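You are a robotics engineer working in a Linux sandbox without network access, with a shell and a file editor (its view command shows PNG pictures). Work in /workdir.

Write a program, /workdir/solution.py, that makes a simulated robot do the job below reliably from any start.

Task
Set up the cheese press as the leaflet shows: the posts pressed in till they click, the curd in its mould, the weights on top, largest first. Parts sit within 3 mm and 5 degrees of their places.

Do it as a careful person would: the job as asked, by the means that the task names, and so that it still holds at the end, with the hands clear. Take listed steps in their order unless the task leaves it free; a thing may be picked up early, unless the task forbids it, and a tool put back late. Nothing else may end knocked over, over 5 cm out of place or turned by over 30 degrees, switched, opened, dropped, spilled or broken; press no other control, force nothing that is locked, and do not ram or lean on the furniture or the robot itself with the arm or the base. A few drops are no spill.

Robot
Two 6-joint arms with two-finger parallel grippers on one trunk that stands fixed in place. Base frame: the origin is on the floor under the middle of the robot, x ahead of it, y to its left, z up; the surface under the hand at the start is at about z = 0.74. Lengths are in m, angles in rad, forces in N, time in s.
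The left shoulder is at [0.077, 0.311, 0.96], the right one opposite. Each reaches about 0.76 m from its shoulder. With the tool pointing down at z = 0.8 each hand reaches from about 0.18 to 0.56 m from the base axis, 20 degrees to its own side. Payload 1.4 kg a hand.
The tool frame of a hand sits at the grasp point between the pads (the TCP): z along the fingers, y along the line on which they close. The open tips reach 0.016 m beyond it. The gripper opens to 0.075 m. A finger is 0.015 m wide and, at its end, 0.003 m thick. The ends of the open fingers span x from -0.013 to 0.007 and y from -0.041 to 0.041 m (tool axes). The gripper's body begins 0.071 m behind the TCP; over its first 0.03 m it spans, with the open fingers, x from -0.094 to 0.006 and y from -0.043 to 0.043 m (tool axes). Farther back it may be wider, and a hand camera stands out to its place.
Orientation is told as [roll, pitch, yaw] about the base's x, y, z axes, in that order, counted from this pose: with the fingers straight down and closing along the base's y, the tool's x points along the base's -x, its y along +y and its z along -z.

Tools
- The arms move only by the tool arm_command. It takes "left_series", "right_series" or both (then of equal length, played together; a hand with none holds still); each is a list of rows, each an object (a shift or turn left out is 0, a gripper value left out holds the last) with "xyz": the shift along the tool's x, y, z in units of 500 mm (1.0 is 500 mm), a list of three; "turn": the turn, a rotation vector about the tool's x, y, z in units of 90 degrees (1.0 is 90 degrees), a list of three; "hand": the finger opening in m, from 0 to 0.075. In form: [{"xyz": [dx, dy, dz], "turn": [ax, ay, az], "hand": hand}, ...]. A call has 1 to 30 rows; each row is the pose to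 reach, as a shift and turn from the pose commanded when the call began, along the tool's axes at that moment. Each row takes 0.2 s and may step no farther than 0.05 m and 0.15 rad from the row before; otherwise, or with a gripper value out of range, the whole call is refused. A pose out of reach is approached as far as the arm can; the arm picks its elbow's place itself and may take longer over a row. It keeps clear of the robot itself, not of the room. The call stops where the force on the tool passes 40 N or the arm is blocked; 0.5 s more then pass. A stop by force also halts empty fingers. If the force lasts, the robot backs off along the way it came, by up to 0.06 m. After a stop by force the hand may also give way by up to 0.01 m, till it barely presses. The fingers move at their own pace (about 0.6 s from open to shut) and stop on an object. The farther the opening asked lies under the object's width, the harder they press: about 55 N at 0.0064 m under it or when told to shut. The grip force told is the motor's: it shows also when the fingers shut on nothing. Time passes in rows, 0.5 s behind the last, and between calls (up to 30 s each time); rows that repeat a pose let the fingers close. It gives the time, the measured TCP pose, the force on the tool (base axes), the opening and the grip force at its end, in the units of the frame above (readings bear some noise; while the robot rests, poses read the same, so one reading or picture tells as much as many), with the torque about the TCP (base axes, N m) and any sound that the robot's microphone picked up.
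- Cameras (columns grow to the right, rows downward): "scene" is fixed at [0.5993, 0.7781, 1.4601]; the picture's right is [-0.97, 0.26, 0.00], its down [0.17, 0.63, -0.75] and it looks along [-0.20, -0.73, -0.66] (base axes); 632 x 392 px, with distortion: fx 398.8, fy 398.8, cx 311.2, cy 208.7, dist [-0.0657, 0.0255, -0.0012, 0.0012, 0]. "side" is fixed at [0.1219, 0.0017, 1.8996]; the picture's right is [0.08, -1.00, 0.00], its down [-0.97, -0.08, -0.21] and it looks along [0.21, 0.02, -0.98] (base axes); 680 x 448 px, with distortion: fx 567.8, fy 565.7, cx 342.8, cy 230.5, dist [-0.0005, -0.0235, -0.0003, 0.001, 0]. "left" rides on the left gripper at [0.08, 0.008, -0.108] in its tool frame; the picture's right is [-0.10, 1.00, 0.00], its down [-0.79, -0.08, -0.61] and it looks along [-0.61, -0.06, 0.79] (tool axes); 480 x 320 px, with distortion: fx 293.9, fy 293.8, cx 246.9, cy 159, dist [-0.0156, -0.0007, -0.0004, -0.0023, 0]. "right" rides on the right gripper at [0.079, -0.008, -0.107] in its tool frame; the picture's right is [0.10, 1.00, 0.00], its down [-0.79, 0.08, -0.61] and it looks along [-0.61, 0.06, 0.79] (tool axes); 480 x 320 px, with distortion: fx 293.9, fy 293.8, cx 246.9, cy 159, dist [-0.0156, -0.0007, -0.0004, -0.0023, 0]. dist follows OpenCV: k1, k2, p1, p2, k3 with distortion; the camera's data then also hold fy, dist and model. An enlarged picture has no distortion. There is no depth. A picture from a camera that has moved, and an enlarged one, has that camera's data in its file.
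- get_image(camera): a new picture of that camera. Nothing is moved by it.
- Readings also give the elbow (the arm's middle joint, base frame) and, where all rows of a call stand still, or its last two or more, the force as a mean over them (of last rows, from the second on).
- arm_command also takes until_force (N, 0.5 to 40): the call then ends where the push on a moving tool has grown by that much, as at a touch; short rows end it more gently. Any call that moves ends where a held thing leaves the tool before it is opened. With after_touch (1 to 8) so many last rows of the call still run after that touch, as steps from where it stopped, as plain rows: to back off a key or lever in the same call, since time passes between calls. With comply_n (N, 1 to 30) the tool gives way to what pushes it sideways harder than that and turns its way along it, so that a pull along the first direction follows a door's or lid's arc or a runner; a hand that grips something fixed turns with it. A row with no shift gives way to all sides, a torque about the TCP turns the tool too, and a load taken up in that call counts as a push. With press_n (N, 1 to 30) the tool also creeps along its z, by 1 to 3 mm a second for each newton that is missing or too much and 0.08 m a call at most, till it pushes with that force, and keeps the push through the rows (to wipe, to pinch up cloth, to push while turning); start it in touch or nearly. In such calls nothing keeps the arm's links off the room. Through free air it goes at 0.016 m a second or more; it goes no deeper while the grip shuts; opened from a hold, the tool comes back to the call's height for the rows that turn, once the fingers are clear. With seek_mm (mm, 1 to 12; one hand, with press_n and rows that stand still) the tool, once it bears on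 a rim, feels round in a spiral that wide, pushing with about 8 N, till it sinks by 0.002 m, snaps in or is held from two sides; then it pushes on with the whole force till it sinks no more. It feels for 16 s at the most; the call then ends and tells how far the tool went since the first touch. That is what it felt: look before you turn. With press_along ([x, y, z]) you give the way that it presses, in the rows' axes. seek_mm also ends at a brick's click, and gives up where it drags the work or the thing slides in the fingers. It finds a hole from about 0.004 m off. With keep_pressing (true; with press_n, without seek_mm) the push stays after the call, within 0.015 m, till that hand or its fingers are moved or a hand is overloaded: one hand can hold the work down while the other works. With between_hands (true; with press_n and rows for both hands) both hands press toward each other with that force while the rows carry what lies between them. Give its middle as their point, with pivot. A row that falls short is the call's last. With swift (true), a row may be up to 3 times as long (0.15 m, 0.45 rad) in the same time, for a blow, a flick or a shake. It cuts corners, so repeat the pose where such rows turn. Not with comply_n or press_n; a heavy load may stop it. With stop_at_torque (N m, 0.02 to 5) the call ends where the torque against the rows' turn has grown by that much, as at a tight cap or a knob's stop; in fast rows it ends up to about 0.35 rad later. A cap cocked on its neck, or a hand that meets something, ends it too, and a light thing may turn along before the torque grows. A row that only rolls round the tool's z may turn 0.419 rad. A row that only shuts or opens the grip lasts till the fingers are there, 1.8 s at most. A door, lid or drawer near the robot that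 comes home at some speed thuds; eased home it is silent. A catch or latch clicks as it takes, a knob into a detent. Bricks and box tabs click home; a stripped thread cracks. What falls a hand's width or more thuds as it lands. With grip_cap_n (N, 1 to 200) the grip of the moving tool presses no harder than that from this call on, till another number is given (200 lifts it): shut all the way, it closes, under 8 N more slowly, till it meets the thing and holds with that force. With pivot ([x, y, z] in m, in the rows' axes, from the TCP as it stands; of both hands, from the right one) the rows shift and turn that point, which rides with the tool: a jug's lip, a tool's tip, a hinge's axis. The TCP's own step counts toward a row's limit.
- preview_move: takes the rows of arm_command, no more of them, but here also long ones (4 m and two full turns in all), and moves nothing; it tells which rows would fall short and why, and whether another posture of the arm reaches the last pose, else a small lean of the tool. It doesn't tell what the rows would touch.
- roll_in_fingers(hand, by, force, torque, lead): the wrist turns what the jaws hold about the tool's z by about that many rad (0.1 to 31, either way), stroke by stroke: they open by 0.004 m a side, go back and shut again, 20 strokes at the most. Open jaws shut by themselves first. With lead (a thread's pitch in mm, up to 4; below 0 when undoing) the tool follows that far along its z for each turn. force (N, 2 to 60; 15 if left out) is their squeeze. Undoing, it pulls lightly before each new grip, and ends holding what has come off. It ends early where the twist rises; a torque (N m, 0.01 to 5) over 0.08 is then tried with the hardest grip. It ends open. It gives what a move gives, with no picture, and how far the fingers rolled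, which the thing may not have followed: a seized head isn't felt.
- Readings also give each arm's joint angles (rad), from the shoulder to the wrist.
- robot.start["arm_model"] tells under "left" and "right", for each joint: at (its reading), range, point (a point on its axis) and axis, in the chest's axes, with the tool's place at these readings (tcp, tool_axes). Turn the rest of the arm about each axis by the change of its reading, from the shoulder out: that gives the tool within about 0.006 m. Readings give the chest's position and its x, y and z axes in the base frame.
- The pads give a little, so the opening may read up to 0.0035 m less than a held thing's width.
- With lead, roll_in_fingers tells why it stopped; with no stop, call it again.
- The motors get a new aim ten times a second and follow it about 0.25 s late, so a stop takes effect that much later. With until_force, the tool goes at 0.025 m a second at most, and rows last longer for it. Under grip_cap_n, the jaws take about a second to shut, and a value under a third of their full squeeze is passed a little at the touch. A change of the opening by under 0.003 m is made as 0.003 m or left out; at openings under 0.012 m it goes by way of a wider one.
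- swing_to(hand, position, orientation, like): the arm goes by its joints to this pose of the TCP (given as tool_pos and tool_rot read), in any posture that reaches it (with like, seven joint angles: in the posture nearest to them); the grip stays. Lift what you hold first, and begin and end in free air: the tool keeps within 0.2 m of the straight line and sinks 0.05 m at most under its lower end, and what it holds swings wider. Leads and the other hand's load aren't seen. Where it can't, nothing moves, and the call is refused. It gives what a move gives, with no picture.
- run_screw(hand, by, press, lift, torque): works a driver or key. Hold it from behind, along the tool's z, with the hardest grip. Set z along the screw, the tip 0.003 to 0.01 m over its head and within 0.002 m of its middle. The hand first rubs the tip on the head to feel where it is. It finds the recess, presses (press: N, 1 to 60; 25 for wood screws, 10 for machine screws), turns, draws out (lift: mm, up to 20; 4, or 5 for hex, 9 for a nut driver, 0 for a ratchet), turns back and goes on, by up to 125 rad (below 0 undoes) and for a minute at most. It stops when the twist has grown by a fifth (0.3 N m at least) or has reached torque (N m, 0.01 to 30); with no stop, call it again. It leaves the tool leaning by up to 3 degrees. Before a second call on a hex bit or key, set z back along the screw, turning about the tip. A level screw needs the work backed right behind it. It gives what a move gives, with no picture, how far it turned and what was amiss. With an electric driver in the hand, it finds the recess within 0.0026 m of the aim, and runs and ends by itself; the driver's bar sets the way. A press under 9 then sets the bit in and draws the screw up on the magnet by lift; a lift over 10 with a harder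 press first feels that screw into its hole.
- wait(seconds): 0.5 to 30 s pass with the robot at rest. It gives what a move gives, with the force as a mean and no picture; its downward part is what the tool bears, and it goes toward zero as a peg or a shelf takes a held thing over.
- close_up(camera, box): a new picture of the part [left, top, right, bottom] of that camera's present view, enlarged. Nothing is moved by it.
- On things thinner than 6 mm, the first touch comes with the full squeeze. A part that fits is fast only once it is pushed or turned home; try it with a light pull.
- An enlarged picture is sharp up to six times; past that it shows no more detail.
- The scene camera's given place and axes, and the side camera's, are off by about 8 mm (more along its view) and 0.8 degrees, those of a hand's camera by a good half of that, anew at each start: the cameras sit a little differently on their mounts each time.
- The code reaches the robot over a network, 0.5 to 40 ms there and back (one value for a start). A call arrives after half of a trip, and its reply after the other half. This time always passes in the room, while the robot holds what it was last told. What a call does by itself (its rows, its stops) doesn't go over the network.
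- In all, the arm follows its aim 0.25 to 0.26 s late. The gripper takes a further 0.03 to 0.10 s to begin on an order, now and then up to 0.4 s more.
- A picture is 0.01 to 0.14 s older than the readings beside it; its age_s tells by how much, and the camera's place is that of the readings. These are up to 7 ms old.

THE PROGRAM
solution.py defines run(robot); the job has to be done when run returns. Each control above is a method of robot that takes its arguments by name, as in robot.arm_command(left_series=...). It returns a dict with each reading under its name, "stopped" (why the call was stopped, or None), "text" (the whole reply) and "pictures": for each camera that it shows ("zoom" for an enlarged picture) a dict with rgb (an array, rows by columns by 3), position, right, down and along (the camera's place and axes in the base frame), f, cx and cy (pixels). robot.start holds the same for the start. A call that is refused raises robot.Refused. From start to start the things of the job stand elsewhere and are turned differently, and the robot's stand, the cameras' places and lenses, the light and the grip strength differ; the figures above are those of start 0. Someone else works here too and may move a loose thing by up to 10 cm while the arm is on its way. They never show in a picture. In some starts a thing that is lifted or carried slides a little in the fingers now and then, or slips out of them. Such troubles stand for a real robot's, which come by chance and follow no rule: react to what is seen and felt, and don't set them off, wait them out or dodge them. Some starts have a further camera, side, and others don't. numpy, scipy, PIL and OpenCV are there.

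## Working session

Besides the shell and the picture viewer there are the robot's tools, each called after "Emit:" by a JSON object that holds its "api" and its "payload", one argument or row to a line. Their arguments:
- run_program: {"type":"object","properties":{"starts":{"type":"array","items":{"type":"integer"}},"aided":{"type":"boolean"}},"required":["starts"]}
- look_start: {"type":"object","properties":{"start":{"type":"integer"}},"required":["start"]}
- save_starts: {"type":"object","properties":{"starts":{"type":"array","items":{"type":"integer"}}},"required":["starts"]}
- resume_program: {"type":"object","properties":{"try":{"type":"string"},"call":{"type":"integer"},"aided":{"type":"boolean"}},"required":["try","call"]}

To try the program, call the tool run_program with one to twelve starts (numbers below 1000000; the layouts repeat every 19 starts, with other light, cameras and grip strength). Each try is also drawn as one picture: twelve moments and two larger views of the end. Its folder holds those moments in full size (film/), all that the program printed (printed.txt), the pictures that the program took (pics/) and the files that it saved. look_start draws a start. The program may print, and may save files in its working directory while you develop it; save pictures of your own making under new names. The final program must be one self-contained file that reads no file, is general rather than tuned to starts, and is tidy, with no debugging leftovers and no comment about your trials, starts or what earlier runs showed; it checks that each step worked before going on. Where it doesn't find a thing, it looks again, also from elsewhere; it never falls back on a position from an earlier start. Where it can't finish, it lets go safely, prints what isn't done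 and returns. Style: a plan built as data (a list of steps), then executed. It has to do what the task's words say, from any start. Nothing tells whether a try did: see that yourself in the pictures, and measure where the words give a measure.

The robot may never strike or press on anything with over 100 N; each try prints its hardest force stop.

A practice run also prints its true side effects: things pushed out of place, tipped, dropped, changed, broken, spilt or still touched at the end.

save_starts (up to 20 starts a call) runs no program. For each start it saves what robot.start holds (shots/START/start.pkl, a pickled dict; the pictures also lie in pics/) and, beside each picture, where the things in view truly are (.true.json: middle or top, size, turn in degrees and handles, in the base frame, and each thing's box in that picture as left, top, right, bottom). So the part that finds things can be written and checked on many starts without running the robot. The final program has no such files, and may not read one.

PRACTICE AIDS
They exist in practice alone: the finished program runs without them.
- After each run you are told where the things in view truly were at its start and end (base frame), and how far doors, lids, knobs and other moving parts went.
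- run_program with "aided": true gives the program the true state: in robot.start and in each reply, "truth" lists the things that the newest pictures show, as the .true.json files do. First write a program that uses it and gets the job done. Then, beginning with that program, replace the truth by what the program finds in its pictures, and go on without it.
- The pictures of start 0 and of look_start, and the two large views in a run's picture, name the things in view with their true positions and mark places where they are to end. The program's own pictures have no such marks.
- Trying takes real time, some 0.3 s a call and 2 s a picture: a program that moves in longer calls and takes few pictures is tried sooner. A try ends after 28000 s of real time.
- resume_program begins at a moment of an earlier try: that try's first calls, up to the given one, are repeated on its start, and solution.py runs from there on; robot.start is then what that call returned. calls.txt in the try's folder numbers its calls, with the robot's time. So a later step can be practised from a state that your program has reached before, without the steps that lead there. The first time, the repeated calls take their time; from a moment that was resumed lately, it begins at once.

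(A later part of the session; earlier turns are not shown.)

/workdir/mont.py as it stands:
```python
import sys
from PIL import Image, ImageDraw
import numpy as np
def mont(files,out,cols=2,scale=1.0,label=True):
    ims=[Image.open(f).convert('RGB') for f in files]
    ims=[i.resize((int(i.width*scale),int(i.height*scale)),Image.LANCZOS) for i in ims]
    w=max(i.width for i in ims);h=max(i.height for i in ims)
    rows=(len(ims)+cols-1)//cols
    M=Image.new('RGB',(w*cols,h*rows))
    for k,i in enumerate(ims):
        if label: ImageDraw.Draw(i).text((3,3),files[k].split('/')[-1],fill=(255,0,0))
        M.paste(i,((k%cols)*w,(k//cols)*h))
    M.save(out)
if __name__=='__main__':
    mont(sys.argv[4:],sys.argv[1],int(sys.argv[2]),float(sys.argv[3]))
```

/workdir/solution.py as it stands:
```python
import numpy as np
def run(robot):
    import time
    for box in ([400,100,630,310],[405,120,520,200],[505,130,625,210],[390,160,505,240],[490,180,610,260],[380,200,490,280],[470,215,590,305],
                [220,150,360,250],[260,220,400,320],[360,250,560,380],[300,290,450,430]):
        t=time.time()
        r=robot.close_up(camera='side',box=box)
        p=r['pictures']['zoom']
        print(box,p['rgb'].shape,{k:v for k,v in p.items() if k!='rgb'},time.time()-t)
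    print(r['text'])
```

View /workdir/v/a.png

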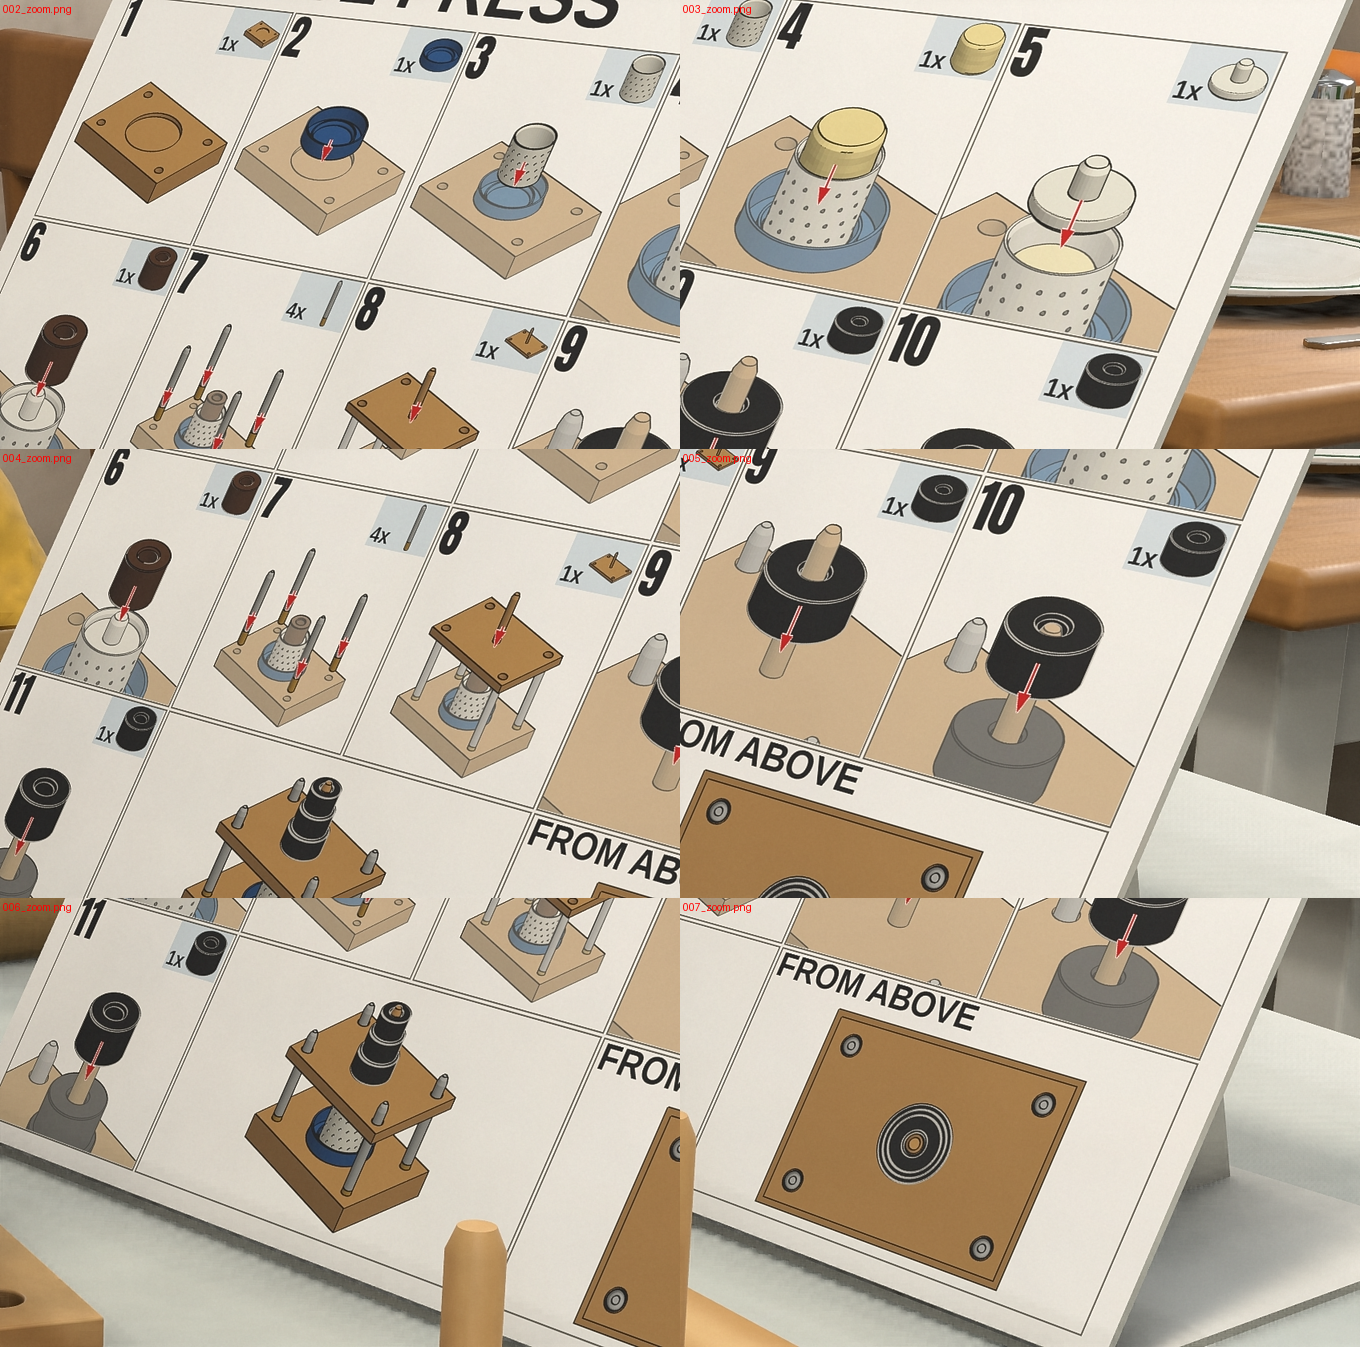

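View /workdir/v/b.png

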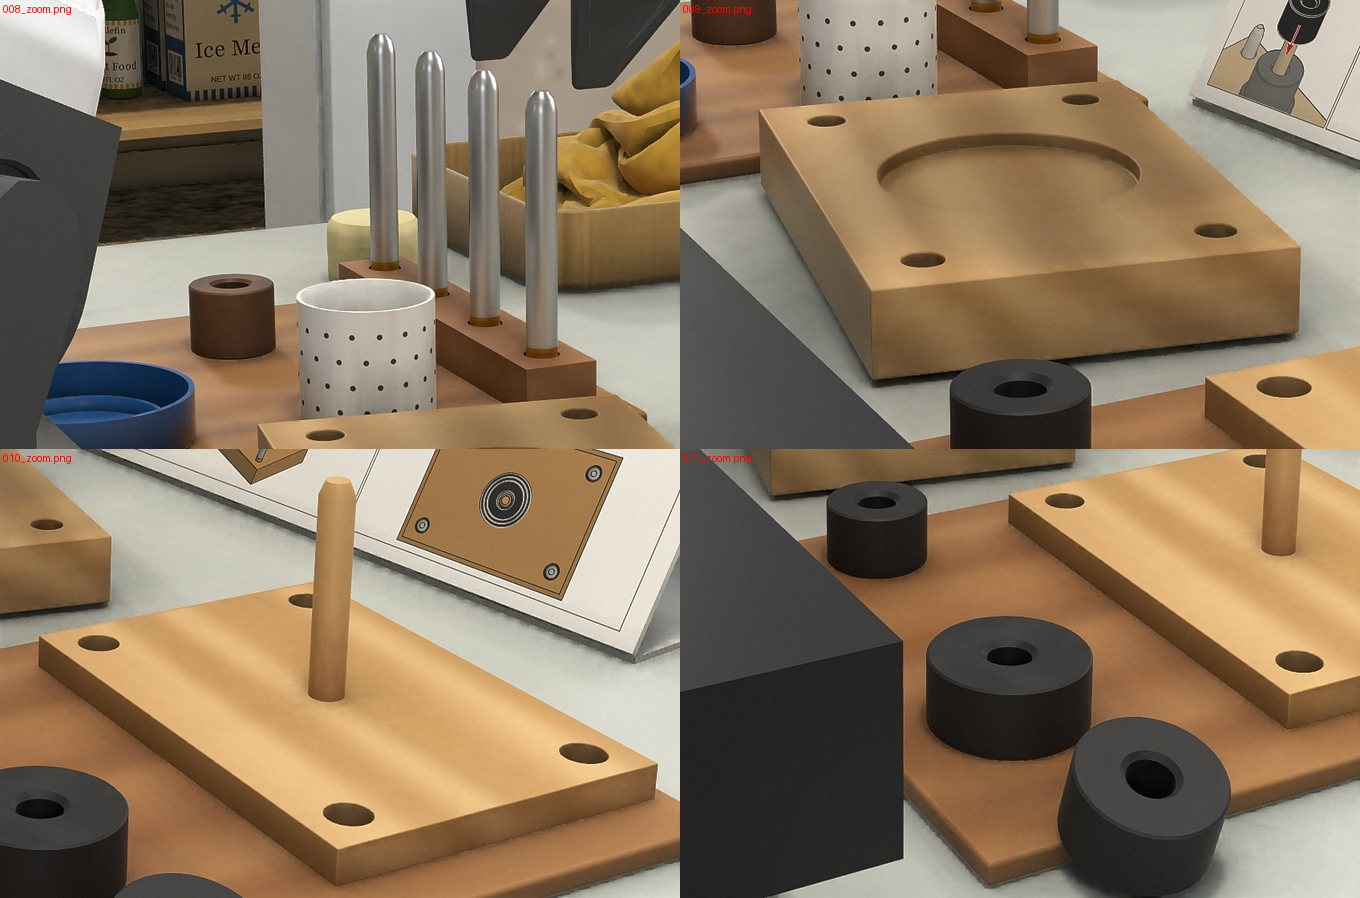

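View /workdir/v/scene_6.png

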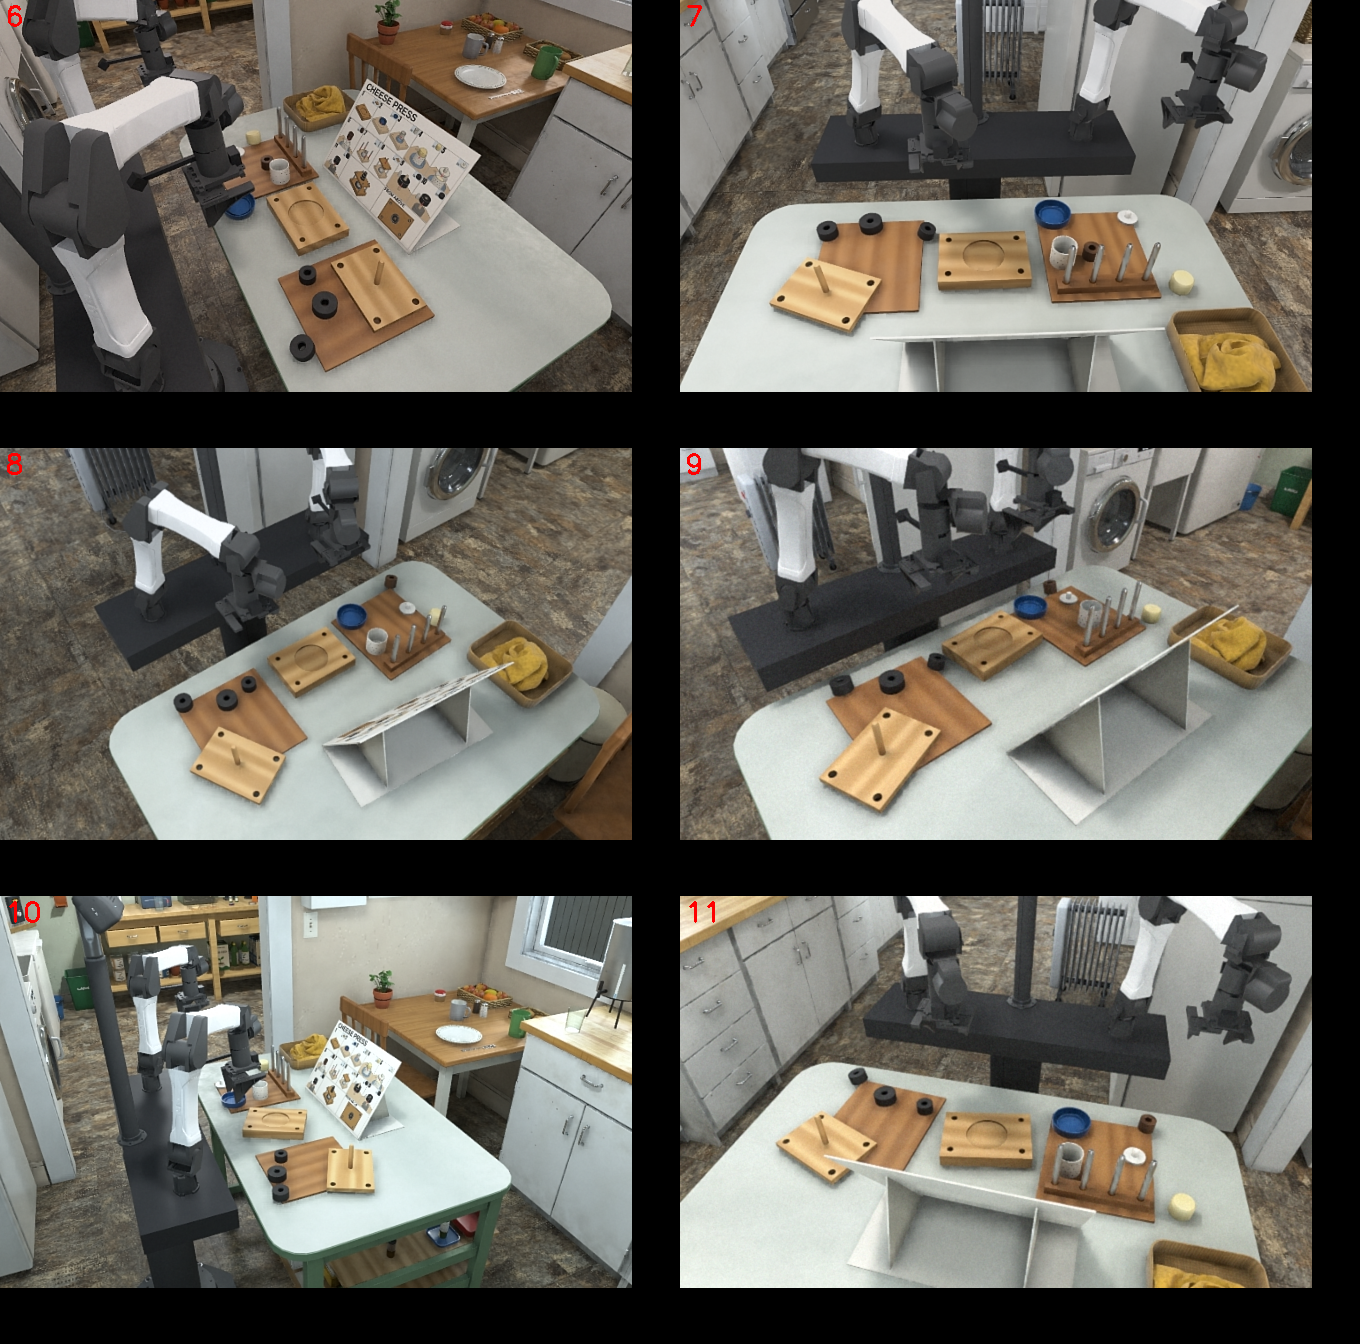

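View /workdir/v/scene_12.png

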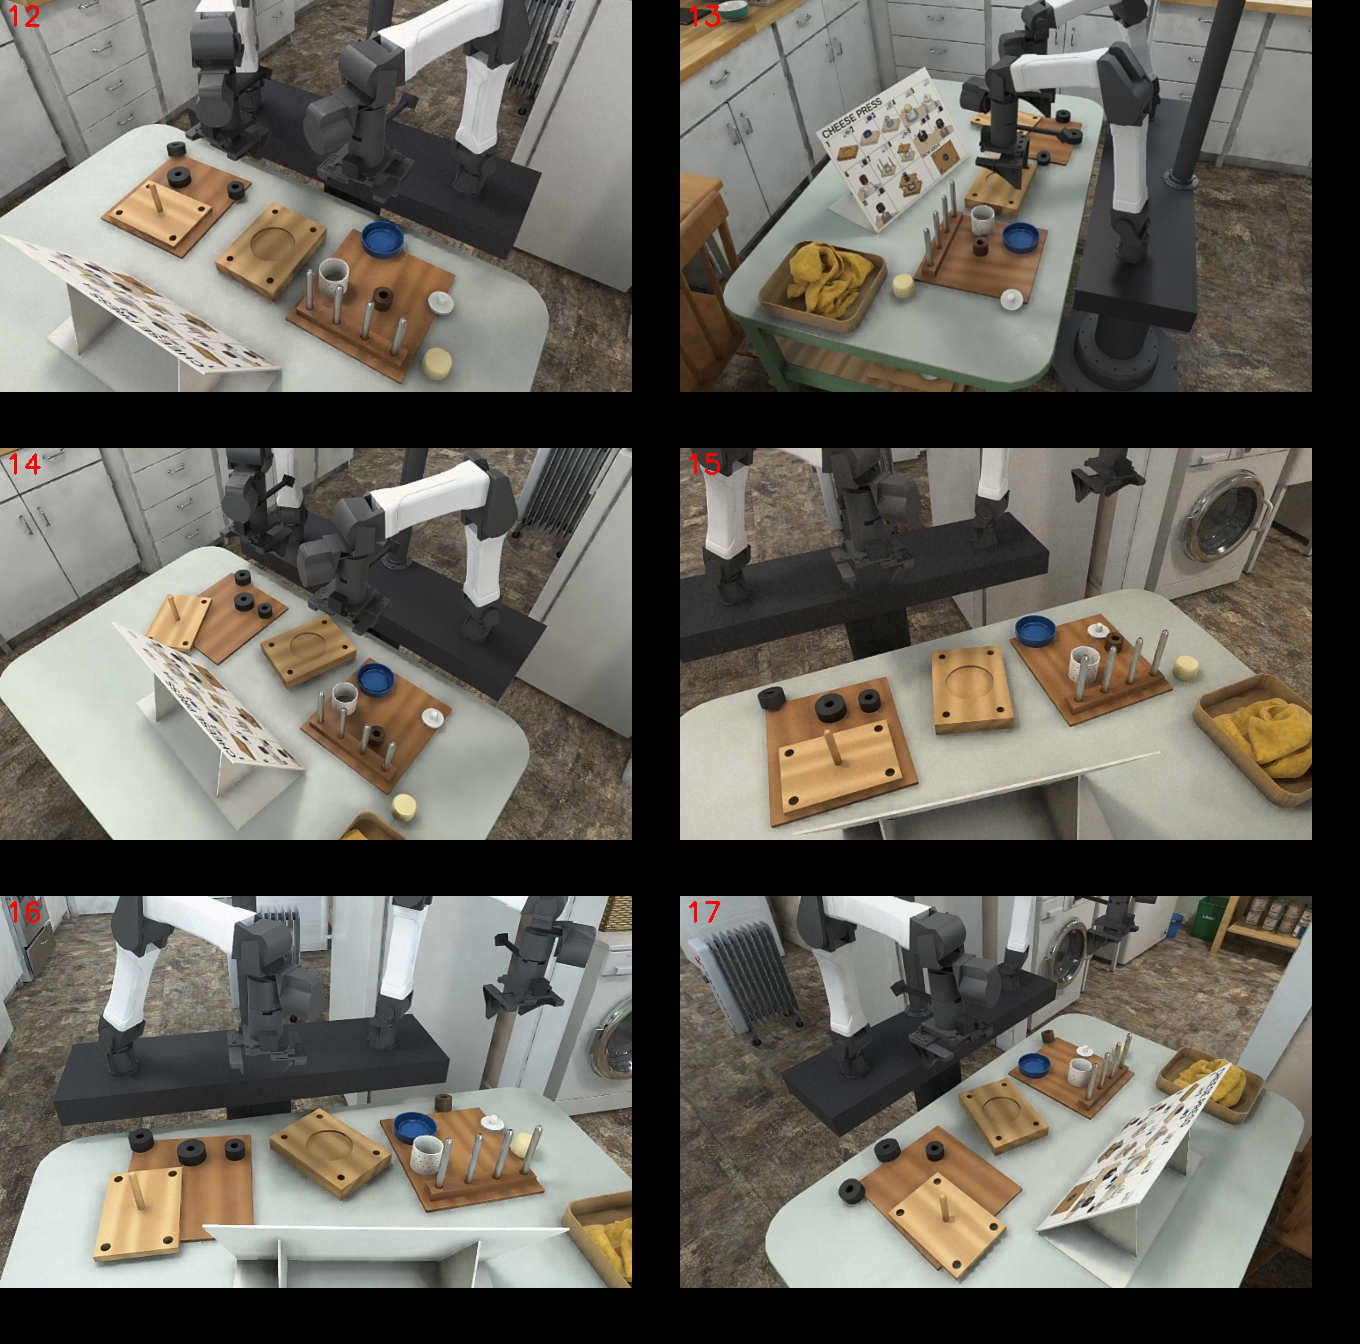

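```bash
cd /workdir; cat > kin.py <<'E'
import numpy as np, pickle
from scipy.spatial.transform import Rotation as Rot
R0=np.diag([-1.,1,-1])
def rotm(v): return Rot.from_rotvec(v).as_matrix()
def rotv(R): return Rot.from_matrix(R).as_rotvec()
def rpy2R(r): return Rot.from_euler('xyz',r).as_matrix()@R0
J=[0,1,3,4,5,6]
class Kin:
    def __init__(s,start,side):
        m=start['arm_model'][side]
        C=np.array(start['chest axes']).T; c=np.array(start['chest position'])
        s.at=np.array(m['at'])[J]; s.lim=np.array(m['range'])[J]
        s.pt=np.array(m['point'])[J]@C.T+c
        s.ax=np.array(m['axis'])[J]@C.T; s.ax/=np.linalg.norm(s.ax,axis=1)[:,None]
        s.p0=C@np.array(m['tcp'])+c
        s.R0=Rot.from_matrix(C@np.array(m['tool_axes']).T).as_matrix()
    def fk(s,q,full=False):
        R=np.eye(3);t=np.zeros(3);P=[];A=[]
        for i in range(6):
            p=R@s.pt[i]+t;a=R@s.ax[i];P.append(p);A.append(a)
            D=rotm(a*(q[i]-s.at[i]));R=D@R;t=D@(t-p)+p
        if full: return R@s.p0+t,R@s.R0,np.array(P),np.array(A)
        return R@s.p0+t,R@s.R0
    def ik(s,p,R,q=None,n=40):
        q=s.at.copy() if q is None else np.array(q,float)
        for k in range(n):
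            pp,RR,P,A=s.fk(q,True)
            e=np.r_[p-pp,0.2*rotv(R@RR.T)]
            if np.linalg.norm(e)<1e-5: break
            Jm=np.vstack([np.cross(A,pp-P).T,0.2*A.T])
            d=np.linalg.solve(Jm.T@Jm+1e-5*np.eye(6),Jm.T@e)
            d*=min(1,0.4/np.abs(d).max())
            q=np.clip(q+d,s.lim[:,0],s.lim[:,1])
        return q,np.linalg.norm(e)
E
cat > t1.py <<'E'
from kin import *
np.set_printoptions(precision=4,suppress=True,linewidth=150)
for s in (0,1,5):
  st=pickle.load(open(f'shots/{s}/start.pkl','rb'))
  for side in ('left','right'):
    k=Kin(st,side)
    p,R,P,A=k.fk(np.array([0,0,np.pi/2,np.pi/2,np.pi/2,0]),True)
    print(side,p,R.ravel());
    if s==0: print(np.c_[P,A])
st=pickle.load(open(f'shots/0/start.pkl','rb'))
k=Kin(st,'left')
print('max radial reach of TCP (from joint 1 axis) by height and pitch (fingers outward +)')
for z in (0.76,0.8,0.85,0.9,0.95,1.0,1.05,1.1):
    row=[]
    for t in (-15,0,10,20,30,45,60):
        ok=[]
        q=None
        for r in np.arange(0.05,0.8,0.01):
            q,e=k.ik(np.array([0.06+r,0.3,z]),rpy2R([0,-np.radians(t),0]),np.array([0,0.5,1.5,0.8,1.57,0]))
            if e<1e-3: ok.append(r)
        row.append('%.2f-%.2f'%(min(ok),max(ok)) if ok else '    -    ')
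    print(z,row)
E
python3 t1.py
```

```text
left [0.2808 0.3    1.0435] [-1.     -0.0005 -0.0001 -0.0005  1.      0.      0.0001  0.     -1.    ]
[[ 0.0599  0.2999  0.9189  0.      0.     -1.    ]
 [ 0.0799  0.2999  0.9598 -0.0005  1.      0.    ]
 [ 0.0799  0.2999  1.2238 -0.0005  1.     -0.    ]
 [ 0.3248  0.3     1.2838 -0.0005  1.     -0.    ]
 [ 0.3643  0.3001  1.2098  1.      0.0005 -0.0001]
 [ 0.3248  0.3     1.1745  0.0001 -0.      1.    ]]
right [ 0.2812 -0.3     1.0435] [-1.     -0.0005  0.0001 -0.0005  1.     -0.     -0.0001 -0.     -1.    ]
[[ 0.0601 -0.3001  0.9189  0.      0.      1.    ]
 [ 0.0801 -0.3     0.9598 -0.0005  1.      0.    ]
 [ 0.0801 -0.3     1.2238 -0.0005  1.     -0.    ]
 [ 0.3251 -0.2999  1.2837 -0.0005  1.     -0.    ]
 [ 0.3647 -0.3     1.2098 -1.     -0.0005 -0.    ]
 [ 0.3251 -0.3     1.1744  0.0001 -0.     -1.    ]]
left [0.2808 0.3001 1.0437] [-1.     -0.0004 -0.     -0.0004  1.     -0.0001  0.     -0.0001 -1.    ]
right [ 0.2811 -0.2999  1.0436] [-1.     -0.0004  0.     -0.0004  1.     -0.     -0.     -0.     -1.    ]
left [0.2808 0.3001 1.0438] [-1.     -0.0006 -0.     -0.0006  1.     -0.0001  0.     -0.0001 -1.    ]
right [ 0.2809 -0.2999  1.0437] [-1.     -0.0004  0.     -0.0004  1.      0.     -0.      0.     -1.    ]
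max radial reach of TCP (from joint 1 axis) by height and pitch (fingers outward +)
0.76 ['0.05-0.42', '0.05-0.49', '0.09-0.53', '0.14-0.57', '0.19-0.61', '0.25-0.67', '0.32-0.72']
0.8 ['0.05-0.42', '0.05-0.48', '0.05-0.52', '0.09-0.57', '0.15-0.61', '0.24-0.67', '0.30-0.72']
0.85 ['0.05-0.39', '0.05-0.47', '0.05-0.51', '0.05-0.56', '0.07-0.60', '0.14-0.66', '0.28-0.72']
0.9 ['0.05-0.36', '0.05-0.45', '0.05-0.50', '0.05-0.54', '0.05-0.59', '0.11-0.65', '0.18-0.71']
0.95 ['0.05-0.30', '0.05-0.41', '0.05-0.47', '0.05-0.52', '0.05-0.57', '0.07-0.63', '0.16-0.70']
1.0 ['    -    ', '0.10-0.35', '0.07-0.43', '0.06-0.49', '0.05-0.54', '0.05-0.61', '0.11-0.68']
1.05 ['    -    ', '    -    ', '0.15-0.36', '0.10-0.44', '0.08-0.50', '0.05-0.58', '0.05-0.65']
1.1 ['    -    ', '    -    ', '    -    ', '0.19-0.36', '0.12-0.45', '0.07-0.54', '0.05-0.62']
```

```bash
cd /workdir; cat kin.py > solution.py; cat >> solution.py <<'E'
import time
np.set_printoptions(precision=4,suppress=True,linewidth=170)
class Arm:
    def __init__(s,robot,side):
        s.r=robot;s.side=side;s.k=Kin(robot.start,side);s.last=robot.start
        s.p,s.R=s.read()
    def read(s):
        return np.array(s.last[s.side+'_tool_pos']),rpy2R(s.last[s.side+'_tool_rot'])
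    def q(s): return np.array(s.last[s.side+'_joint angles'])[J]
    def go(s,p,R,hand=None,step=0.03,**kw):
        d=s.R.T@(p-s.p);w=rotv(s.R.T@R)
        n=int(max(1,np.ceil(np.linalg.norm(d)/step),np.ceil(np.linalg.norm(w)/0.12)))
        rows=[{'xyz':(d*(i+1)/n/0.5).tolist(),'turn':(w*(i+1)/n/(np.pi/2)).tolist()} for i in range(n)]
        if hand is not None: rows[0]['hand']=hand
        t=time.time()
        s.last=s.r.arm_command(**{s.side+'_series':rows},**kw)
        s.p,s.R=np.array(p),R
        pp,RR=s.read()
        qc,e=s.k.ik(p,R,s.q())
        print('t',s.last['t'],'cmd',p,'err mm',(pp-p)*1e3,'deg',np.degrees(rotv(RR@R.T)),'dq',np.round((s.q()-qc)*1e3,1),'F',s.last[s.side+'_force'],s.last['stopped'],'rt %.2f'%(time.time()-t))
        return s.last
def RT(yaw,tilt): return rpy2R([0,-np.radians(tilt),np.radians(yaw)])
def run(robot):
    L=Arm(robot,'left');Rr=Arm(robot,'right')
    r=Rr.go(np.array([0.25,-0.4,1.0]),RT(0,10))
    print(r['text']);print(r.keys(),r['pictures'].keys())
    p=np.array([0.33,0.0,0.92]);R=RT(-48,10)
    L.go(np.array([0.33,0.2,1.0]),RT(-20,15))
    L.go(p,R)
    for i in range(2):
        L.go(p,R)
    for ax in range(3):
        for i in list(range(1,9))+list(range(7,-1,-1)):
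            d=np.zeros(3);d[ax]=0.001*i
            L.go(p+d,R)
    r=robot.get_image(camera='left');print(r['text'])
    r=robot.close_up(camera='left',box=[0,0,480,320]);print(r['text'])
    r=robot.close_up(camera='left',box=[120,40,360,200]);print(r['text'])
    print(robot.preview_move(left_series=[{'xyz':[-0.8,0,0]}])['text'])
    r=robot.swing_to(hand='left',position=[0.3,0.3,1.0],orientation=[0,-0.3,0]);print(r['text'])
    r=robot.wait(seconds=1);print(r['text'])
E
```

```text
(no output)
```

Emit:
{"api": "run_program", "payload": {
  "starts": [0],
  "aided": true
}}

```text
start 0: the program ran to its end; ended at 45 s after 59 calls; force stops 0; side effects: none; picture: runs/003_start0/film.png
truly, at the start (base frame, m): cheese press base middle [0.355, -0.038, 0.757], turned 177.0 degrees; whey dish middle [0.329, 0.154, 0.76], turned 76.0 degrees; cheese mould middle [0.43, 0.147, 0.777], turned -90.0 degrees; round of curd middle [0.495, 0.408, 0.758], turned 69.0 degrees; follower middle [0.325, 0.328, 0.762], turned -54.0 degrees; pusher block middle [0.42, 0.32, 0.765], turned -103.0 degrees; pressing plate middle [0.515, -0.384, 0.799], turned 116.0 degrees; large press weight middle [0.33, -0.307, 0.762], turned -90.0 degrees; middle press weight middle [0.278, -0.441, 0.761], turned 25.0 degrees; small press weight middle [0.33, -0.218, 0.762], turned -90.0 degrees; press post middle [0.51, 0.32, 0.818], turned -90.0 degrees; press post middle [0.51, 0.26, 0.818], turned -90.0 degrees; press post middle [0.51, 0.2, 0.818], turned -90.0 degrees; press post middle [0.51, 0.14, 0.818], turned -90.0 degrees; right cheese board middle [0.405, -0.31, 0.744], turned -90.0 degrees; left cheese board middle [0.405, 0.23, 0.755], turned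 -90.0 degrees
truly, at the end (base frame, m): cheese press base middle [0.355, -0.038, 0.757], turned 177.0 degrees; whey dish middle [0.329, 0.154, 0.76], turned 76.0 degrees; cheese mould middle [0.43, 0.147, 0.777], turned -90.0 degrees; round of curd middle [0.495, 0.408, 0.758], turned 69.0 degrees; follower middle [0.325, 0.328, 0.762], turned -54.0 degrees; pusher block middle [0.42, 0.32, 0.765], turned -103.0 degrees; pressing plate middle [0.515, -0.384, 0.799], turned 116.0 degrees; large press weight middle [0.33, -0.307, 0.762], turned -90.0 degrees; middle press weight middle [0.278, -0.441, 0.761], turned 25.0 degrees; small press weight middle [0.33, -0.218, 0.762], turned -90.0 degrees; press post middle [0.51, 0.32, 0.818], turned -90.0 degrees; press post middle [0.51, 0.26, 0.818], turned -90.0 degrees; press post middle [0.51, 0.2, 0.818], turned -90.0 degrees; press post middle [0.51, 0.14, 0.818], turned -90.0 degrees; left cheese board middle [0.405, 0.23, 0.755], turned -90.0 degrees; right cheese board middle [0.405, -0.31, 0.744], turned -90.0 degrees
2.5] deg [-0.0815 -0.3773  0.1411] dq [-4.1 -4.3 -2.5  1.8  3.3 -1.9] F [3.7, -4.1, 0.4] None rt 0.52
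t 40.1 cmd [0.33  0.    0.923] err mm [0.9 0.6 1.7] deg [ 0.0033 -0.3006  0.0263] dq [-2.1 -2.6 -1.   2.6  3.3 -1.9] F [0.6, -0.7, 1.0] None rt 0.55
t 40.8 cmd [0.33  0.    0.922] err mm [1.5 0.3 2.7] deg [-0.1196 -0.3353  0.0164] dq [-2.1 -3.  -4.4  2.4  3.3 -1.9] F [0.0, -0.5, 0.7] None rt 0.97
t 41.5 cmd [0.33  0.    0.921] err mm [ 1.1 -0.1  3.6] deg [-0.1196 -0.3353  0.0164] dq [-0.1 -3.3 -7.9  4.2  3.3  0.1] F [-0.3, 0.1, 2.1] None rt 0.59
t 42.2 cmd [0.33 0.   0.92] err mm [ 1.2 -0.2  3.1] deg [-0.1622 -0.3736  0.0165] dq [-0.1 -3.7 -4.3  3.   3.3  0.1] F [2.6, -3.2, 1.8] None rt 0.53
taken
0.98 times; it has an f, cx and cy of its own
1.99 times; it has an f, cx and cy of its own
left hand would fall short: row 1 (row 1: joint 4 at its end (1 is at the shoulder); short by 0.317 m and 0.0 rad; no clear posture reaches the last pose from here)
t: 43.5
left_tool_pos: [0.3005, 0.2998, 0.999]
left_tool_rot: [0.002, -0.295, -0.011]
left_force: [0.8, -0.9, 0.0]
left_wrist_torque: [0.03, -0.03, -0.02]
left_gripper_width: 0.075
left_finger_force: 0.0
left_joint angles: [0.002, -0.222, 0.0, 1.937, 1.133, 1.569, -0.009]
left_elbow: [0.0221, 0.2999, 1.218]
right_tool_pos: [0.2499, -0.4032, 1.0002]
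right_tool_rot: [-0.005, -0.173, -0.007]
right_force: [0.3, 1.0, -0.9]
right_wrist_torque: [-0.02, 0.03, -0.03]
right_gripper_width: 0.075
right_finger_force: 0.0
right_joint angles: [-0.464, -0.204, 0.0, 1.913, 1.276, 1.499, -0.452]
right_elbow: [0.0299, -0.2849, 1.2181]
chest position: [-0.0001, -0.0001, 0.9598]
chest axes: [[1.0, 0.0001, 0.0], [-0.0001, 1.0, 0.0], [0.0, 0.0, 1.0]]
t: 45.0
left_tool_pos: [0.3007, 0.3006, 0.9991]
left_tool_rot: [0.002, -0.295, -0.009]
left_force: [1.3, 0.2, 0.1]
left_mean force: [0.86, -0.37, 0.16]
left_wrist_torque: [-0.01, 0.01, 0.01]
left_gripper_width: 0.075
left_finger_force: 0.0
left_joint angles: [-0.002, -0.222, 0.0, 1.937, 1.133, 1.569, -0.01]
left_elbow: [0.0221, 0.2999, 1.218]
right_tool_pos: [0.25, -0.403, 1.0002]
right_tool_rot: [-0.005, -0.173, -0.007]
right_force: [0.0, -0.2, 1.2]
right_mean force: [0.21, -0.06, 0.33]
right_wrist_torque: [-0.03, 0.0, -0.02]
right_gripper_width: 0.075
right_finger_force: 0.1
right_joint angles: [-0.464, -0.204, 0.0, 1.913, 1.276, 1.499, -0.452]
right_elbow: [0.0299, -0.2849, 1.2181]
chest position: [-0.0, -0.0001, 0.9598]
chest axes: [[1.0, 0.0, 0.0], [0.0, 1.0, 0.0], [0.0, 0.0, 1.0]]
```

```bash
cd /workdir; cut -c1-170 runs/003_start0/printed.txt | head -80; ls runs/003_start0/pics | wc -l; ls runs/003_start0/pics | tail -12
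```

```text
t 2.3 cmd [ 0.25 -0.4   1.  ] err mm [ 0.3 -3.1  0.6] deg [-0.2822 -0.0261 -0.3363] dq [-8.8  5.8 -4.5 -2.9  2.6 -3.3] F [0.8, 0.0, 2.0] None rt 1.63
t: 2.3
left_tool_pos: [0.2671, 0.4582, 1.0066]
left_tool_rot: [0.009, 0.0, 0.0]
left_force: [0.2, 0.2, -0.2]
left_wrist_torque: [0.02, -0.04, 0.0]
left_gripper_width: 0.075
left_finger_force: 0.0
left_joint angles: [-0.557, 0.093, 0.0, 1.623, 1.421, 1.58, -0.559]
left_elbow: [0.0979, 0.324, 1.223]
right_tool_pos: [0.2503, -0.4031, 1.0006]
right_tool_rot: [-0.005, -0.175, -0.005]
right_force: [0.8, 0.0, 2.0]
right_wrist_torque: [0.01, 0.06, -0.05]
right_gripper_width: 0.075
right_finger_force: 0.1
right_joint angles: [-0.464, -0.204, 0.0, 1.911, 1.276, 1.497, -0.452]
right_elbow: [0.0303, -0.2851, 1.2189]
right joints allow a turn about the tool's z of: [2.793, -1.571]
chest position: [-0.0, -0.0001, 0.9598]
chest axes: [[1.0, 0.0, 0.0], [0.0, 1.0, 0.0], [0.0, 0.0, 1.0]]
dict_keys(['stopped', 'text', 't', 'left_tool_pos', 'left_tool_rot', 'left_force', 'left_wrist_torque', 'left_gripper_width', 'left_finger_force', 'left_joint angles', 'l
t 4.8 cmd [0.33 0.2  1.  ] err mm [ 1.8  1.6 -0.1] deg [0.094  0.2584 0.0038] dq [-7.8  6.7 -6.3  4.9 -1.1 -7.1] F [3.3, -0.7, 1.4] None rt 1.78
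t 6.8 cmd [0.33 0.   0.92] err mm [1.  1.2 0.9] deg [-0.0712 -0.2171  0.5219] dq [-4.1 -5.7  7.7 -4.   3.3  5.1] F [-2.8, 3.6, -0.4] None rt 1.55
t 7.5 cmd [0.33 0.   0.92] err mm [1.  1.3 1.1] deg [-0.0712 -0.2171  0.5219] dq [-4.1 -7.7  7.7 -4.   3.3  5.1] F [-1.3, 1.7, -0.2] None rt 0.83
t 8.3 cmd [0.33 0.   0.92] err mm [1.  1.2 1.1] deg [-0.0712 -0.2171  0.5219] dq [-4.1 -7.7  7.7 -4.   3.3  5.1] F [-0.9, 2.1, -0.3] None rt 0.50
t 9.0 cmd [0.331 0.    0.92 ] err mm [0.5 0.7 1. ] deg [ 0.0136 -0.14    0.5218] dq [-2.3 -4.5  3.  -1.5  3.6  6.8] F [-2.0, 2.3, -1.8] None rt 0.49
t 9.8 cmd [0.332 0.    0.92 ] err mm [-0.7  0.7  0.8] deg [ 0.0135 -0.1401  0.4072] dq [-0.6 -6.3  6.3 -2.   3.9  6.6] F [-3.9, 4.8, -1.8] None rt 0.56
t 10.5 cmd [0.333 0.    0.92 ] err mm [0.  0.1 1.8] deg [ 0.0135 -0.1401  0.4072] dq [ 0.2 -3.1 -2.3  2.5  4.2  7.3] F [-1.7, 1.3, -0.9] None rt 0.49
t 11.2 cmd [0.334 0.    0.92 ] err mm [ 0.2 -0.1  1.9] deg [ 0.0467 -0.2621  0.37  ] dq [-0.  -1.  -5.   3.9  4.5  7.1] F [-1.6, 1.2, 0.2] None rt 0.55
t 11.9 cmd [0.335 0.    0.92 ] err mm [ 0.2 -0.5  2.1] deg [ 0.0467 -0.2621  0.37  ] dq [ 1.7 -0.8 -5.6  4.4  4.8  6.8] F [-1.9, 0.3, 0.1] None rt 0.56
t 12.6 cmd [0.336 0.    0.92 ] err mm [ 0.5 -0.7  1.7] deg [ 0.0467 -0.2621  0.37  ] dq [ 1.5  2.3 -8.1  5.8  4.1  7.5] F [-3.4, 3.5, -0.9] None rt 0.80
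t 13.3 cmd [0.337 0.    0.92 ] err mm [-0.2 -0.9  1.8] deg [ 0.0464 -0.2622  0.2554] dq [ 3.2 -0.5 -5.7  4.3  5.4  7.2] F [-5.0, 5.2, -2.3] None rt 0.49
t 14.0 cmd [0.338 0.    0.92 ] err mm [-0.6 -1.2  2. ] deg [ 0.0464 -0.2622  0.2554] dq [ 4.9 -2.4 -4.2  2.6  5.7  8.9] F [-2.4, 1.0, -0.4] None rt 0.50
t 14.7 cmd [0.337 0.    0.92 ] err mm [ 0.3 -1.3  1.8] deg [ 0.0464 -0.2622  0.2554] dq [ 3.2  2.5 -8.7  4.3  5.4  7.2] F [-1.5, 0.5, -0.6] None rt 0.49
t 15.4 cmd [0.336 0.    0.92 ] err mm [ 1.  -1.6  1.9] deg [ 0.0464 -0.2622  0.2554] dq [  1.5   3.3 -13.1   5.8   5.1   5.5] F [0.4, 0.4, -0.2] None rt 0.56
t 16.1 cmd [0.335 0.    0.92 ] err mm [ 0.7 -1.1  0.5] deg [ 0.2164 -0.1088  0.1404] dq [  1.7   6.2 -12.6   7.4   4.8   3.8] F [1.3, -0.9, 1.2] None rt 0.55
t 16.8 cmd [0.334 0.    0.92 ] err mm [ 0.2 -1.1 -0.9] deg [0.3866 0.0447 0.1399] dq [  2.9   9.  -10.    6.    4.5   4.1] F [2.5, -3.5, 2.0] None rt 0.55
t 17.5 cmd [0.333 0.    0.92 ] err mm [ 1.3 -0.4 -1.4] deg [0.4718 0.1214 0.1397] dq [  0.2  11.9 -14.3   9.5   4.2   2.3] F [2.1, -0.7, -0.1] None rt 0.54
t 18.2 cmd [0.332 0.    0.92 ] err mm [ 1.6  0.5 -2.2] deg [0.5616 0.2784 0.1297] dq [ -1.6  13.7 -11.6   7.    3.9   0.6] F [2.8, -3.4, 1.3] None rt 0.88
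t 18.9 cmd [0.331 0.    0.92 ] err mm [ 1.5  0.4 -2.2] deg [0.5616 0.2784 0.1297] dq [ -2.3  14.5 -12.    8.5   3.6  -1.1] F [2.1, -2.9, -0.3] None rt 0.56
t 19.6 cmd [0.33 0.   0.92] err mm [ 1.5  1.2 -2.6] deg [0.5571 0.1975 0.0249] dq [-4.1 10.3 -4.3  3.   3.3 -1.9] F [-0.1, -1.2, -0.2] None rt 0.57
t 20.4 cmd [0.33  0.001 0.92 ] err mm [ 1.6  1.8 -2.1] deg [0.5142 0.1603 0.2542] dq [-3.5  8.4 -2.   2.6  3.5 -1.3] F [5.4, -4.1, 0.6] None rt 0.58
t 21.1 cmd [0.33  0.002 0.92 ] err mm [ 1.4  0.5 -3.1] deg [0.5142 0.1603 0.2542] dq [-1.9 12.5 -4.7  1.3  3.8  1.3] F [2.1, -2.4, 1.6] None rt 0.56
t 21.8 cmd [0.33  0.003 0.92 ] err mm [ 0.8  0.2 -2.8] deg [0.4292 0.083  0.1398] dq [-0.3 10.5 -4.4  0.9  4.1  2.9] F [2.0, -2.4, 0.1] None rt 0.58
t 22.4 cmd [0.33  0.004 0.92 ] err mm [ 0.4 -0.4 -2.6] deg [0.3913 0.1253 0.2446] dq [ 1.3 10.6 -4.1  0.5  4.4  4.5] F [0.3, -1.2, -0.2] None rt 0.57
t 23.2 cmd [0.33  0.005 0.92 ] err mm [ 0.4 -0.1 -2.5] deg [0.3913 0.1253 0.2446] dq [ 1.   9.6 -3.7  1.1  4.7  5.1] F [0.8, -0.9, 0.1] None rt 0.55
t 23.9 cmd [0.33  0.006 0.92 ] err mm [ 0.6 -0.7 -2.4] deg [0.4339 0.1633 0.1299] dq [ 2.6 10.7 -6.3  2.6  4.9  4.7] F [3.7, -4.0, 0.2] None rt 0.93
t 24.6 cmd [0.33  0.007 0.92 ] err mm [ 0.4  0.2 -2.9] deg [0.4291 0.0834 0.2544] dq [ 0.2 10.7 -1.9  0.2  4.2  4.3] F [1.5, -2.0, -0.3] None rt 0.53
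t 25.3 cmd [0.33  0.008 0.92 ] err mm [-0.5 -0.4 -2.3] deg [0.4291 0.0834 0.2544] dq [ 1.9  8.7 -3.5  1.7  5.5  5.9] F [0.7, -1.5, -0.2] None rt 0.55
t 26.0 cmd [0.33  0.007 0.92 ] err mm [-0.4  0.7 -2.6] deg [0.5142 0.1603 0.2542] dq [0.2 5.7 1.1 0.2 4.2 4.3] F [-3.5, 2.6, -0.7] None rt 0.55
t 26.7 cmd [0.33  0.006 0.92 ] err mm [-0.4  1.6 -2.5] deg [0.5142 0.1603 0.2542] dq [-1.4  2.7  5.7 -1.4  4.9  2.7] F [-3.4, 3.2, -1.7] None rt 0.54
t 27.4 cmd [0.33  0.005 0.92 ] err mm [ 0.1  1.1 -1.3] deg [ 0.3015 -0.0321  0.1401] dq [-1.  -0.3  5.3 -2.9  4.7  1.1] F [-2.1, 1.9, -0.8] None rt 0.52
t 28.1 cmd [0.33  0.004 0.92 ] err mm [-0.1  0.9 -0.6] deg [ 0.1785 -0.0671  0.0159] dq [ 1.3 -2.4  6.9 -2.5  4.4  1.5] F [-2.1, 2.7, -0.7] None rt 0.56
t 28.8 cmd [0.33  0.003 0.92 ] err mm [ 0.8  1.5 -0.1] deg [ 0.0885 -0.224   0.0261] dq [-2.3 -5.5  7.6 -4.1  4.1 -2.1] F [-1.7, 1.9, -1.2] None rt 0.53
t 29.5 cmd [0.33  0.002 0.92 ] err mm [0.8 2.6 0. ] deg [ 0.0885 -0.224   0.0261] dq [-3.9 -8.5 12.3 -5.7  3.8 -3.7] F [-0.8, 1.1, -0.2] None rt 0.92
t 30.2 cmd [0.33  0.001 0.92 ] err mm [2.4 2.1 1.4] deg [-0.1193 -0.3354  0.131 ] dq [-5.5 -5.6  5.  -4.4  3.5 -3.3] F [1.0, -1.1, 0.7] None rt 0.57
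t 30.9 cmd [0.33 0.   0.92] err mm [1.3 2.2 1.6] deg [-0.1196 -0.3353  0.0164] dq [-4.1 -8.7  7.7 -6.   3.3 -4.9] F [-0.9, 1.3, -0.2] None rt 0.54
t 31.6 cmd [0.33  0.    0.921] err mm [1.3 2.2 0.6] deg [-0.1196 -0.3353  0.0164] dq [-4.1 -8.3 11.1 -9.8  3.3 -4.9] F [-1.6, 1.3, -1.0] None rt 0.52
t 32.3 cmd [0.33  0.    0.922] err mm [1.5 1.3 0.8] deg [ 0.0033 -0.3006  0.0263] dq [-4.1 -5.   4.5 -4.6  3.2 -2.9] F [-1.9, 1.8, -0.5] None rt 0.54
t 33.0 cmd [0.33  0.    0.923] err mm [1.2 0.9 0.3] deg [ 0.0033 -0.3006  0.0263] dq [-2.1 -4.6  6.  -4.4  3.3 -1.9] F [-1.0, 1.2, -0.8] None rt 0.52
t 33.7 cmd [0.33  0.    0.924] err mm [ 0.8  1.  -0.6] deg [ 0.0885 -0.224   0.0261] dq [-2.1 -4.3  7.5 -7.2  3.3 -1.9] F [-4.2, 5.5, -1.7] None rt 0.52
t 34.4 cmd [0.33  0.    0.925] err mm [1.3 0.6 0.4] deg [ 0.0033 -0.3006  0.0263] dq [-2.1 -4.   4.  -5.   3.3 -1.9] F [-2.6, 4.9, -1.6] None rt 0.52
t 35.1 cmd [0.33  0.    0.926] err mm [ 1.5  0.8 -0.4] deg [ 0.0033 -0.3006  0.0263] dq [-2.1 -3.7  7.5 -8.8  3.2 -2.9] F [-0.3, -0.2, -0.4] None rt 0.85
t 35.8 cmd [0.33  0.    0.927] err mm [1.3 0.3 0.2] deg [-0.1196 -0.3353  0.0164] dq [-2.1 -3.4  4.1 -7.6  3.2 -1.9] F [-0.4, 1.4, -0.9] None rt 0.55
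t 36.5 cmd [0.33  0.    0.928] err mm [1.3 0.4 0.5] deg [-0.1196 -0.3353  0.0164] dq [-2.1 -3.1  2.6 -4.5  3.3 -1.9] F [0.2, -0.4, -0.5] None rt 0.54
t 37.2 cmd [0.33  0.    0.927] err mm [1.5 0.4 1.3] deg [-0.1196 -0.3353  0.0164] dq [-2.1 -1.4 -0.9 -0.6  3.3 -1.9] F [-0.2, -0.1, -0.7] None rt 0.53
t 37.9 cmd [0.33  0.    0.926] err mm [1.5 0.9 1.9] deg [-0.0344 -0.2587  0.0163] dq [-4.1 -3.7 -2.5  1.2  2.3 -1.9] F [2.3, -1.8, 1.4] None rt 0.51
t 38.6 cmd [0.33  0.    0.925] err mm [1.7 0.4 2.5] deg [-0.1196 -0.3353  0.0164] dq [-2.1 -2.  -5.   3.   3.3 -1.9] F [0.5, -0.6, 0.7] None rt 0.50
t 39.4 cmd [0.33  0.    0.924] err mm [1.9 1.  2.5] deg [-0.0815 -0.3773  0.1411] dq [-4.1 -4.3 -2.5  1.8  3.3 -1.9] F [3.7, -4.1, 0.4] None rt 0.52
t 40.1 cmd [0.33  0.    0.923] err mm [0.9 0.6 1.7] deg [ 0.0033 -0.3006  0.0263] dq [-2.1 -2.6 -1.   2.6  3.3 -1.9] F [0.6, -0.7, 1.0] None rt 0.55
t 40.8 cmd [0.33  0.    0.922] err mm [1.5 0.3 2.7] deg [-0.1196 -0.3353  0.0164] dq [-2.1 -3.  -4.4  2.4  3.3 -1.9] F [0.0, -0.5, 0.7] None rt 0.97
t 41.5 cmd [0.33  0.    0.921] err mm [ 1.1 -0.1  3.6] deg [-0.1196 -0.3353  0.0164] dq [-0.1 -3.3 -7.9  4.2  3.3  0.1] F [-0.3, 0.1, 2.1] None rt 0.59
t 42.2 cmd [0.33 0.   0.92] err mm [ 1.2 -0.2  3.1] deg [-0.1622 -0.3736  0.0165] dq [-0.1 -3.7 -4.3  3.   3.3  0.1] F [2.6, -3.2, 1.8] None rt 0.53
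taken
0.98 times; it has an f, cx and cy of its own
1.99 times; it has an f, cx and cy of its own
left hand would fall short: row 1 (row 1: joint 4 at its end (1 is at the shoulder); short by 0.317 m and 0.0 rad; no clear posture reaches the last pose from here)
t: 43.5
left_tool_pos: [0.3005, 0.2998, 0.999]
14
000_right.json
000_right.png
000_scene.json
000_scene.png
000_side.json
000_side.png
061_left.json
061_left.png
062_zoom.json
062_zoom.png
063_zoom.json
063_zoom.png
```

```bash
cd /workdir; sed -n 22p runs/003_start0/printed.txt; cat runs/003_start0/pics/06*.json; python3 mont.py v/a.png 2 1.4 runs/003_start0/pics/06*.png
```

```text
dict_keys(['stopped', 'text', 't', 'left_tool_pos', 'left_tool_rot', 'left_force', 'left_wrist_torque', 'left_gripper_width', 'left_finger_force', 'left_joint angles', 'left_elbow', 'right_tool_pos', 'right_tool_rot', 'right_force', 'right_wrist_torque', 'right_gripper_width', 'right_finger_force', 'right_joint angles', 'right_elbow', "right joints allow a turn about the tool's z of", 'chest position', 'chest axes', 'truth', 'pictures']) dict_keys([])
{"position": [0.2718, 0.0779, 1.0157], "right": [0.8037, 0.5948, 0.0199], "down": [0.3862, -0.5467, 0.743], "along": [0.4528, -0.5894, -0.6691], "f": 293.9, "cx": 246.9, "cy": 159.0, "fy": 293.8, "dist": [-0.0156, -0.0007, -0.0004, -0.0023, 0], "model": "radial", "age_s": 0.039}{"position": [0.2717, 0.0779, 1.0158], "right": [0.8036, 0.5948, 0.0199], "down": [0.3863, -0.5468, 0.7429], "along": [0.4528, -0.5893, -0.6692], "f": 288.2, "cx": 245.1, "cy": 158.7, "age_s": 0.026}{"position": [0.2717, 0.0779, 1.0158], "right": [0.8036, 0.5948, 0.0199], "down": [0.3864, -0.5468, 0.7428], "along": [0.4527, -0.5892, -0.6692], "f": 584.2, "cx": 252.9, "cy": 238.1, "age_s": 0.036}
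```

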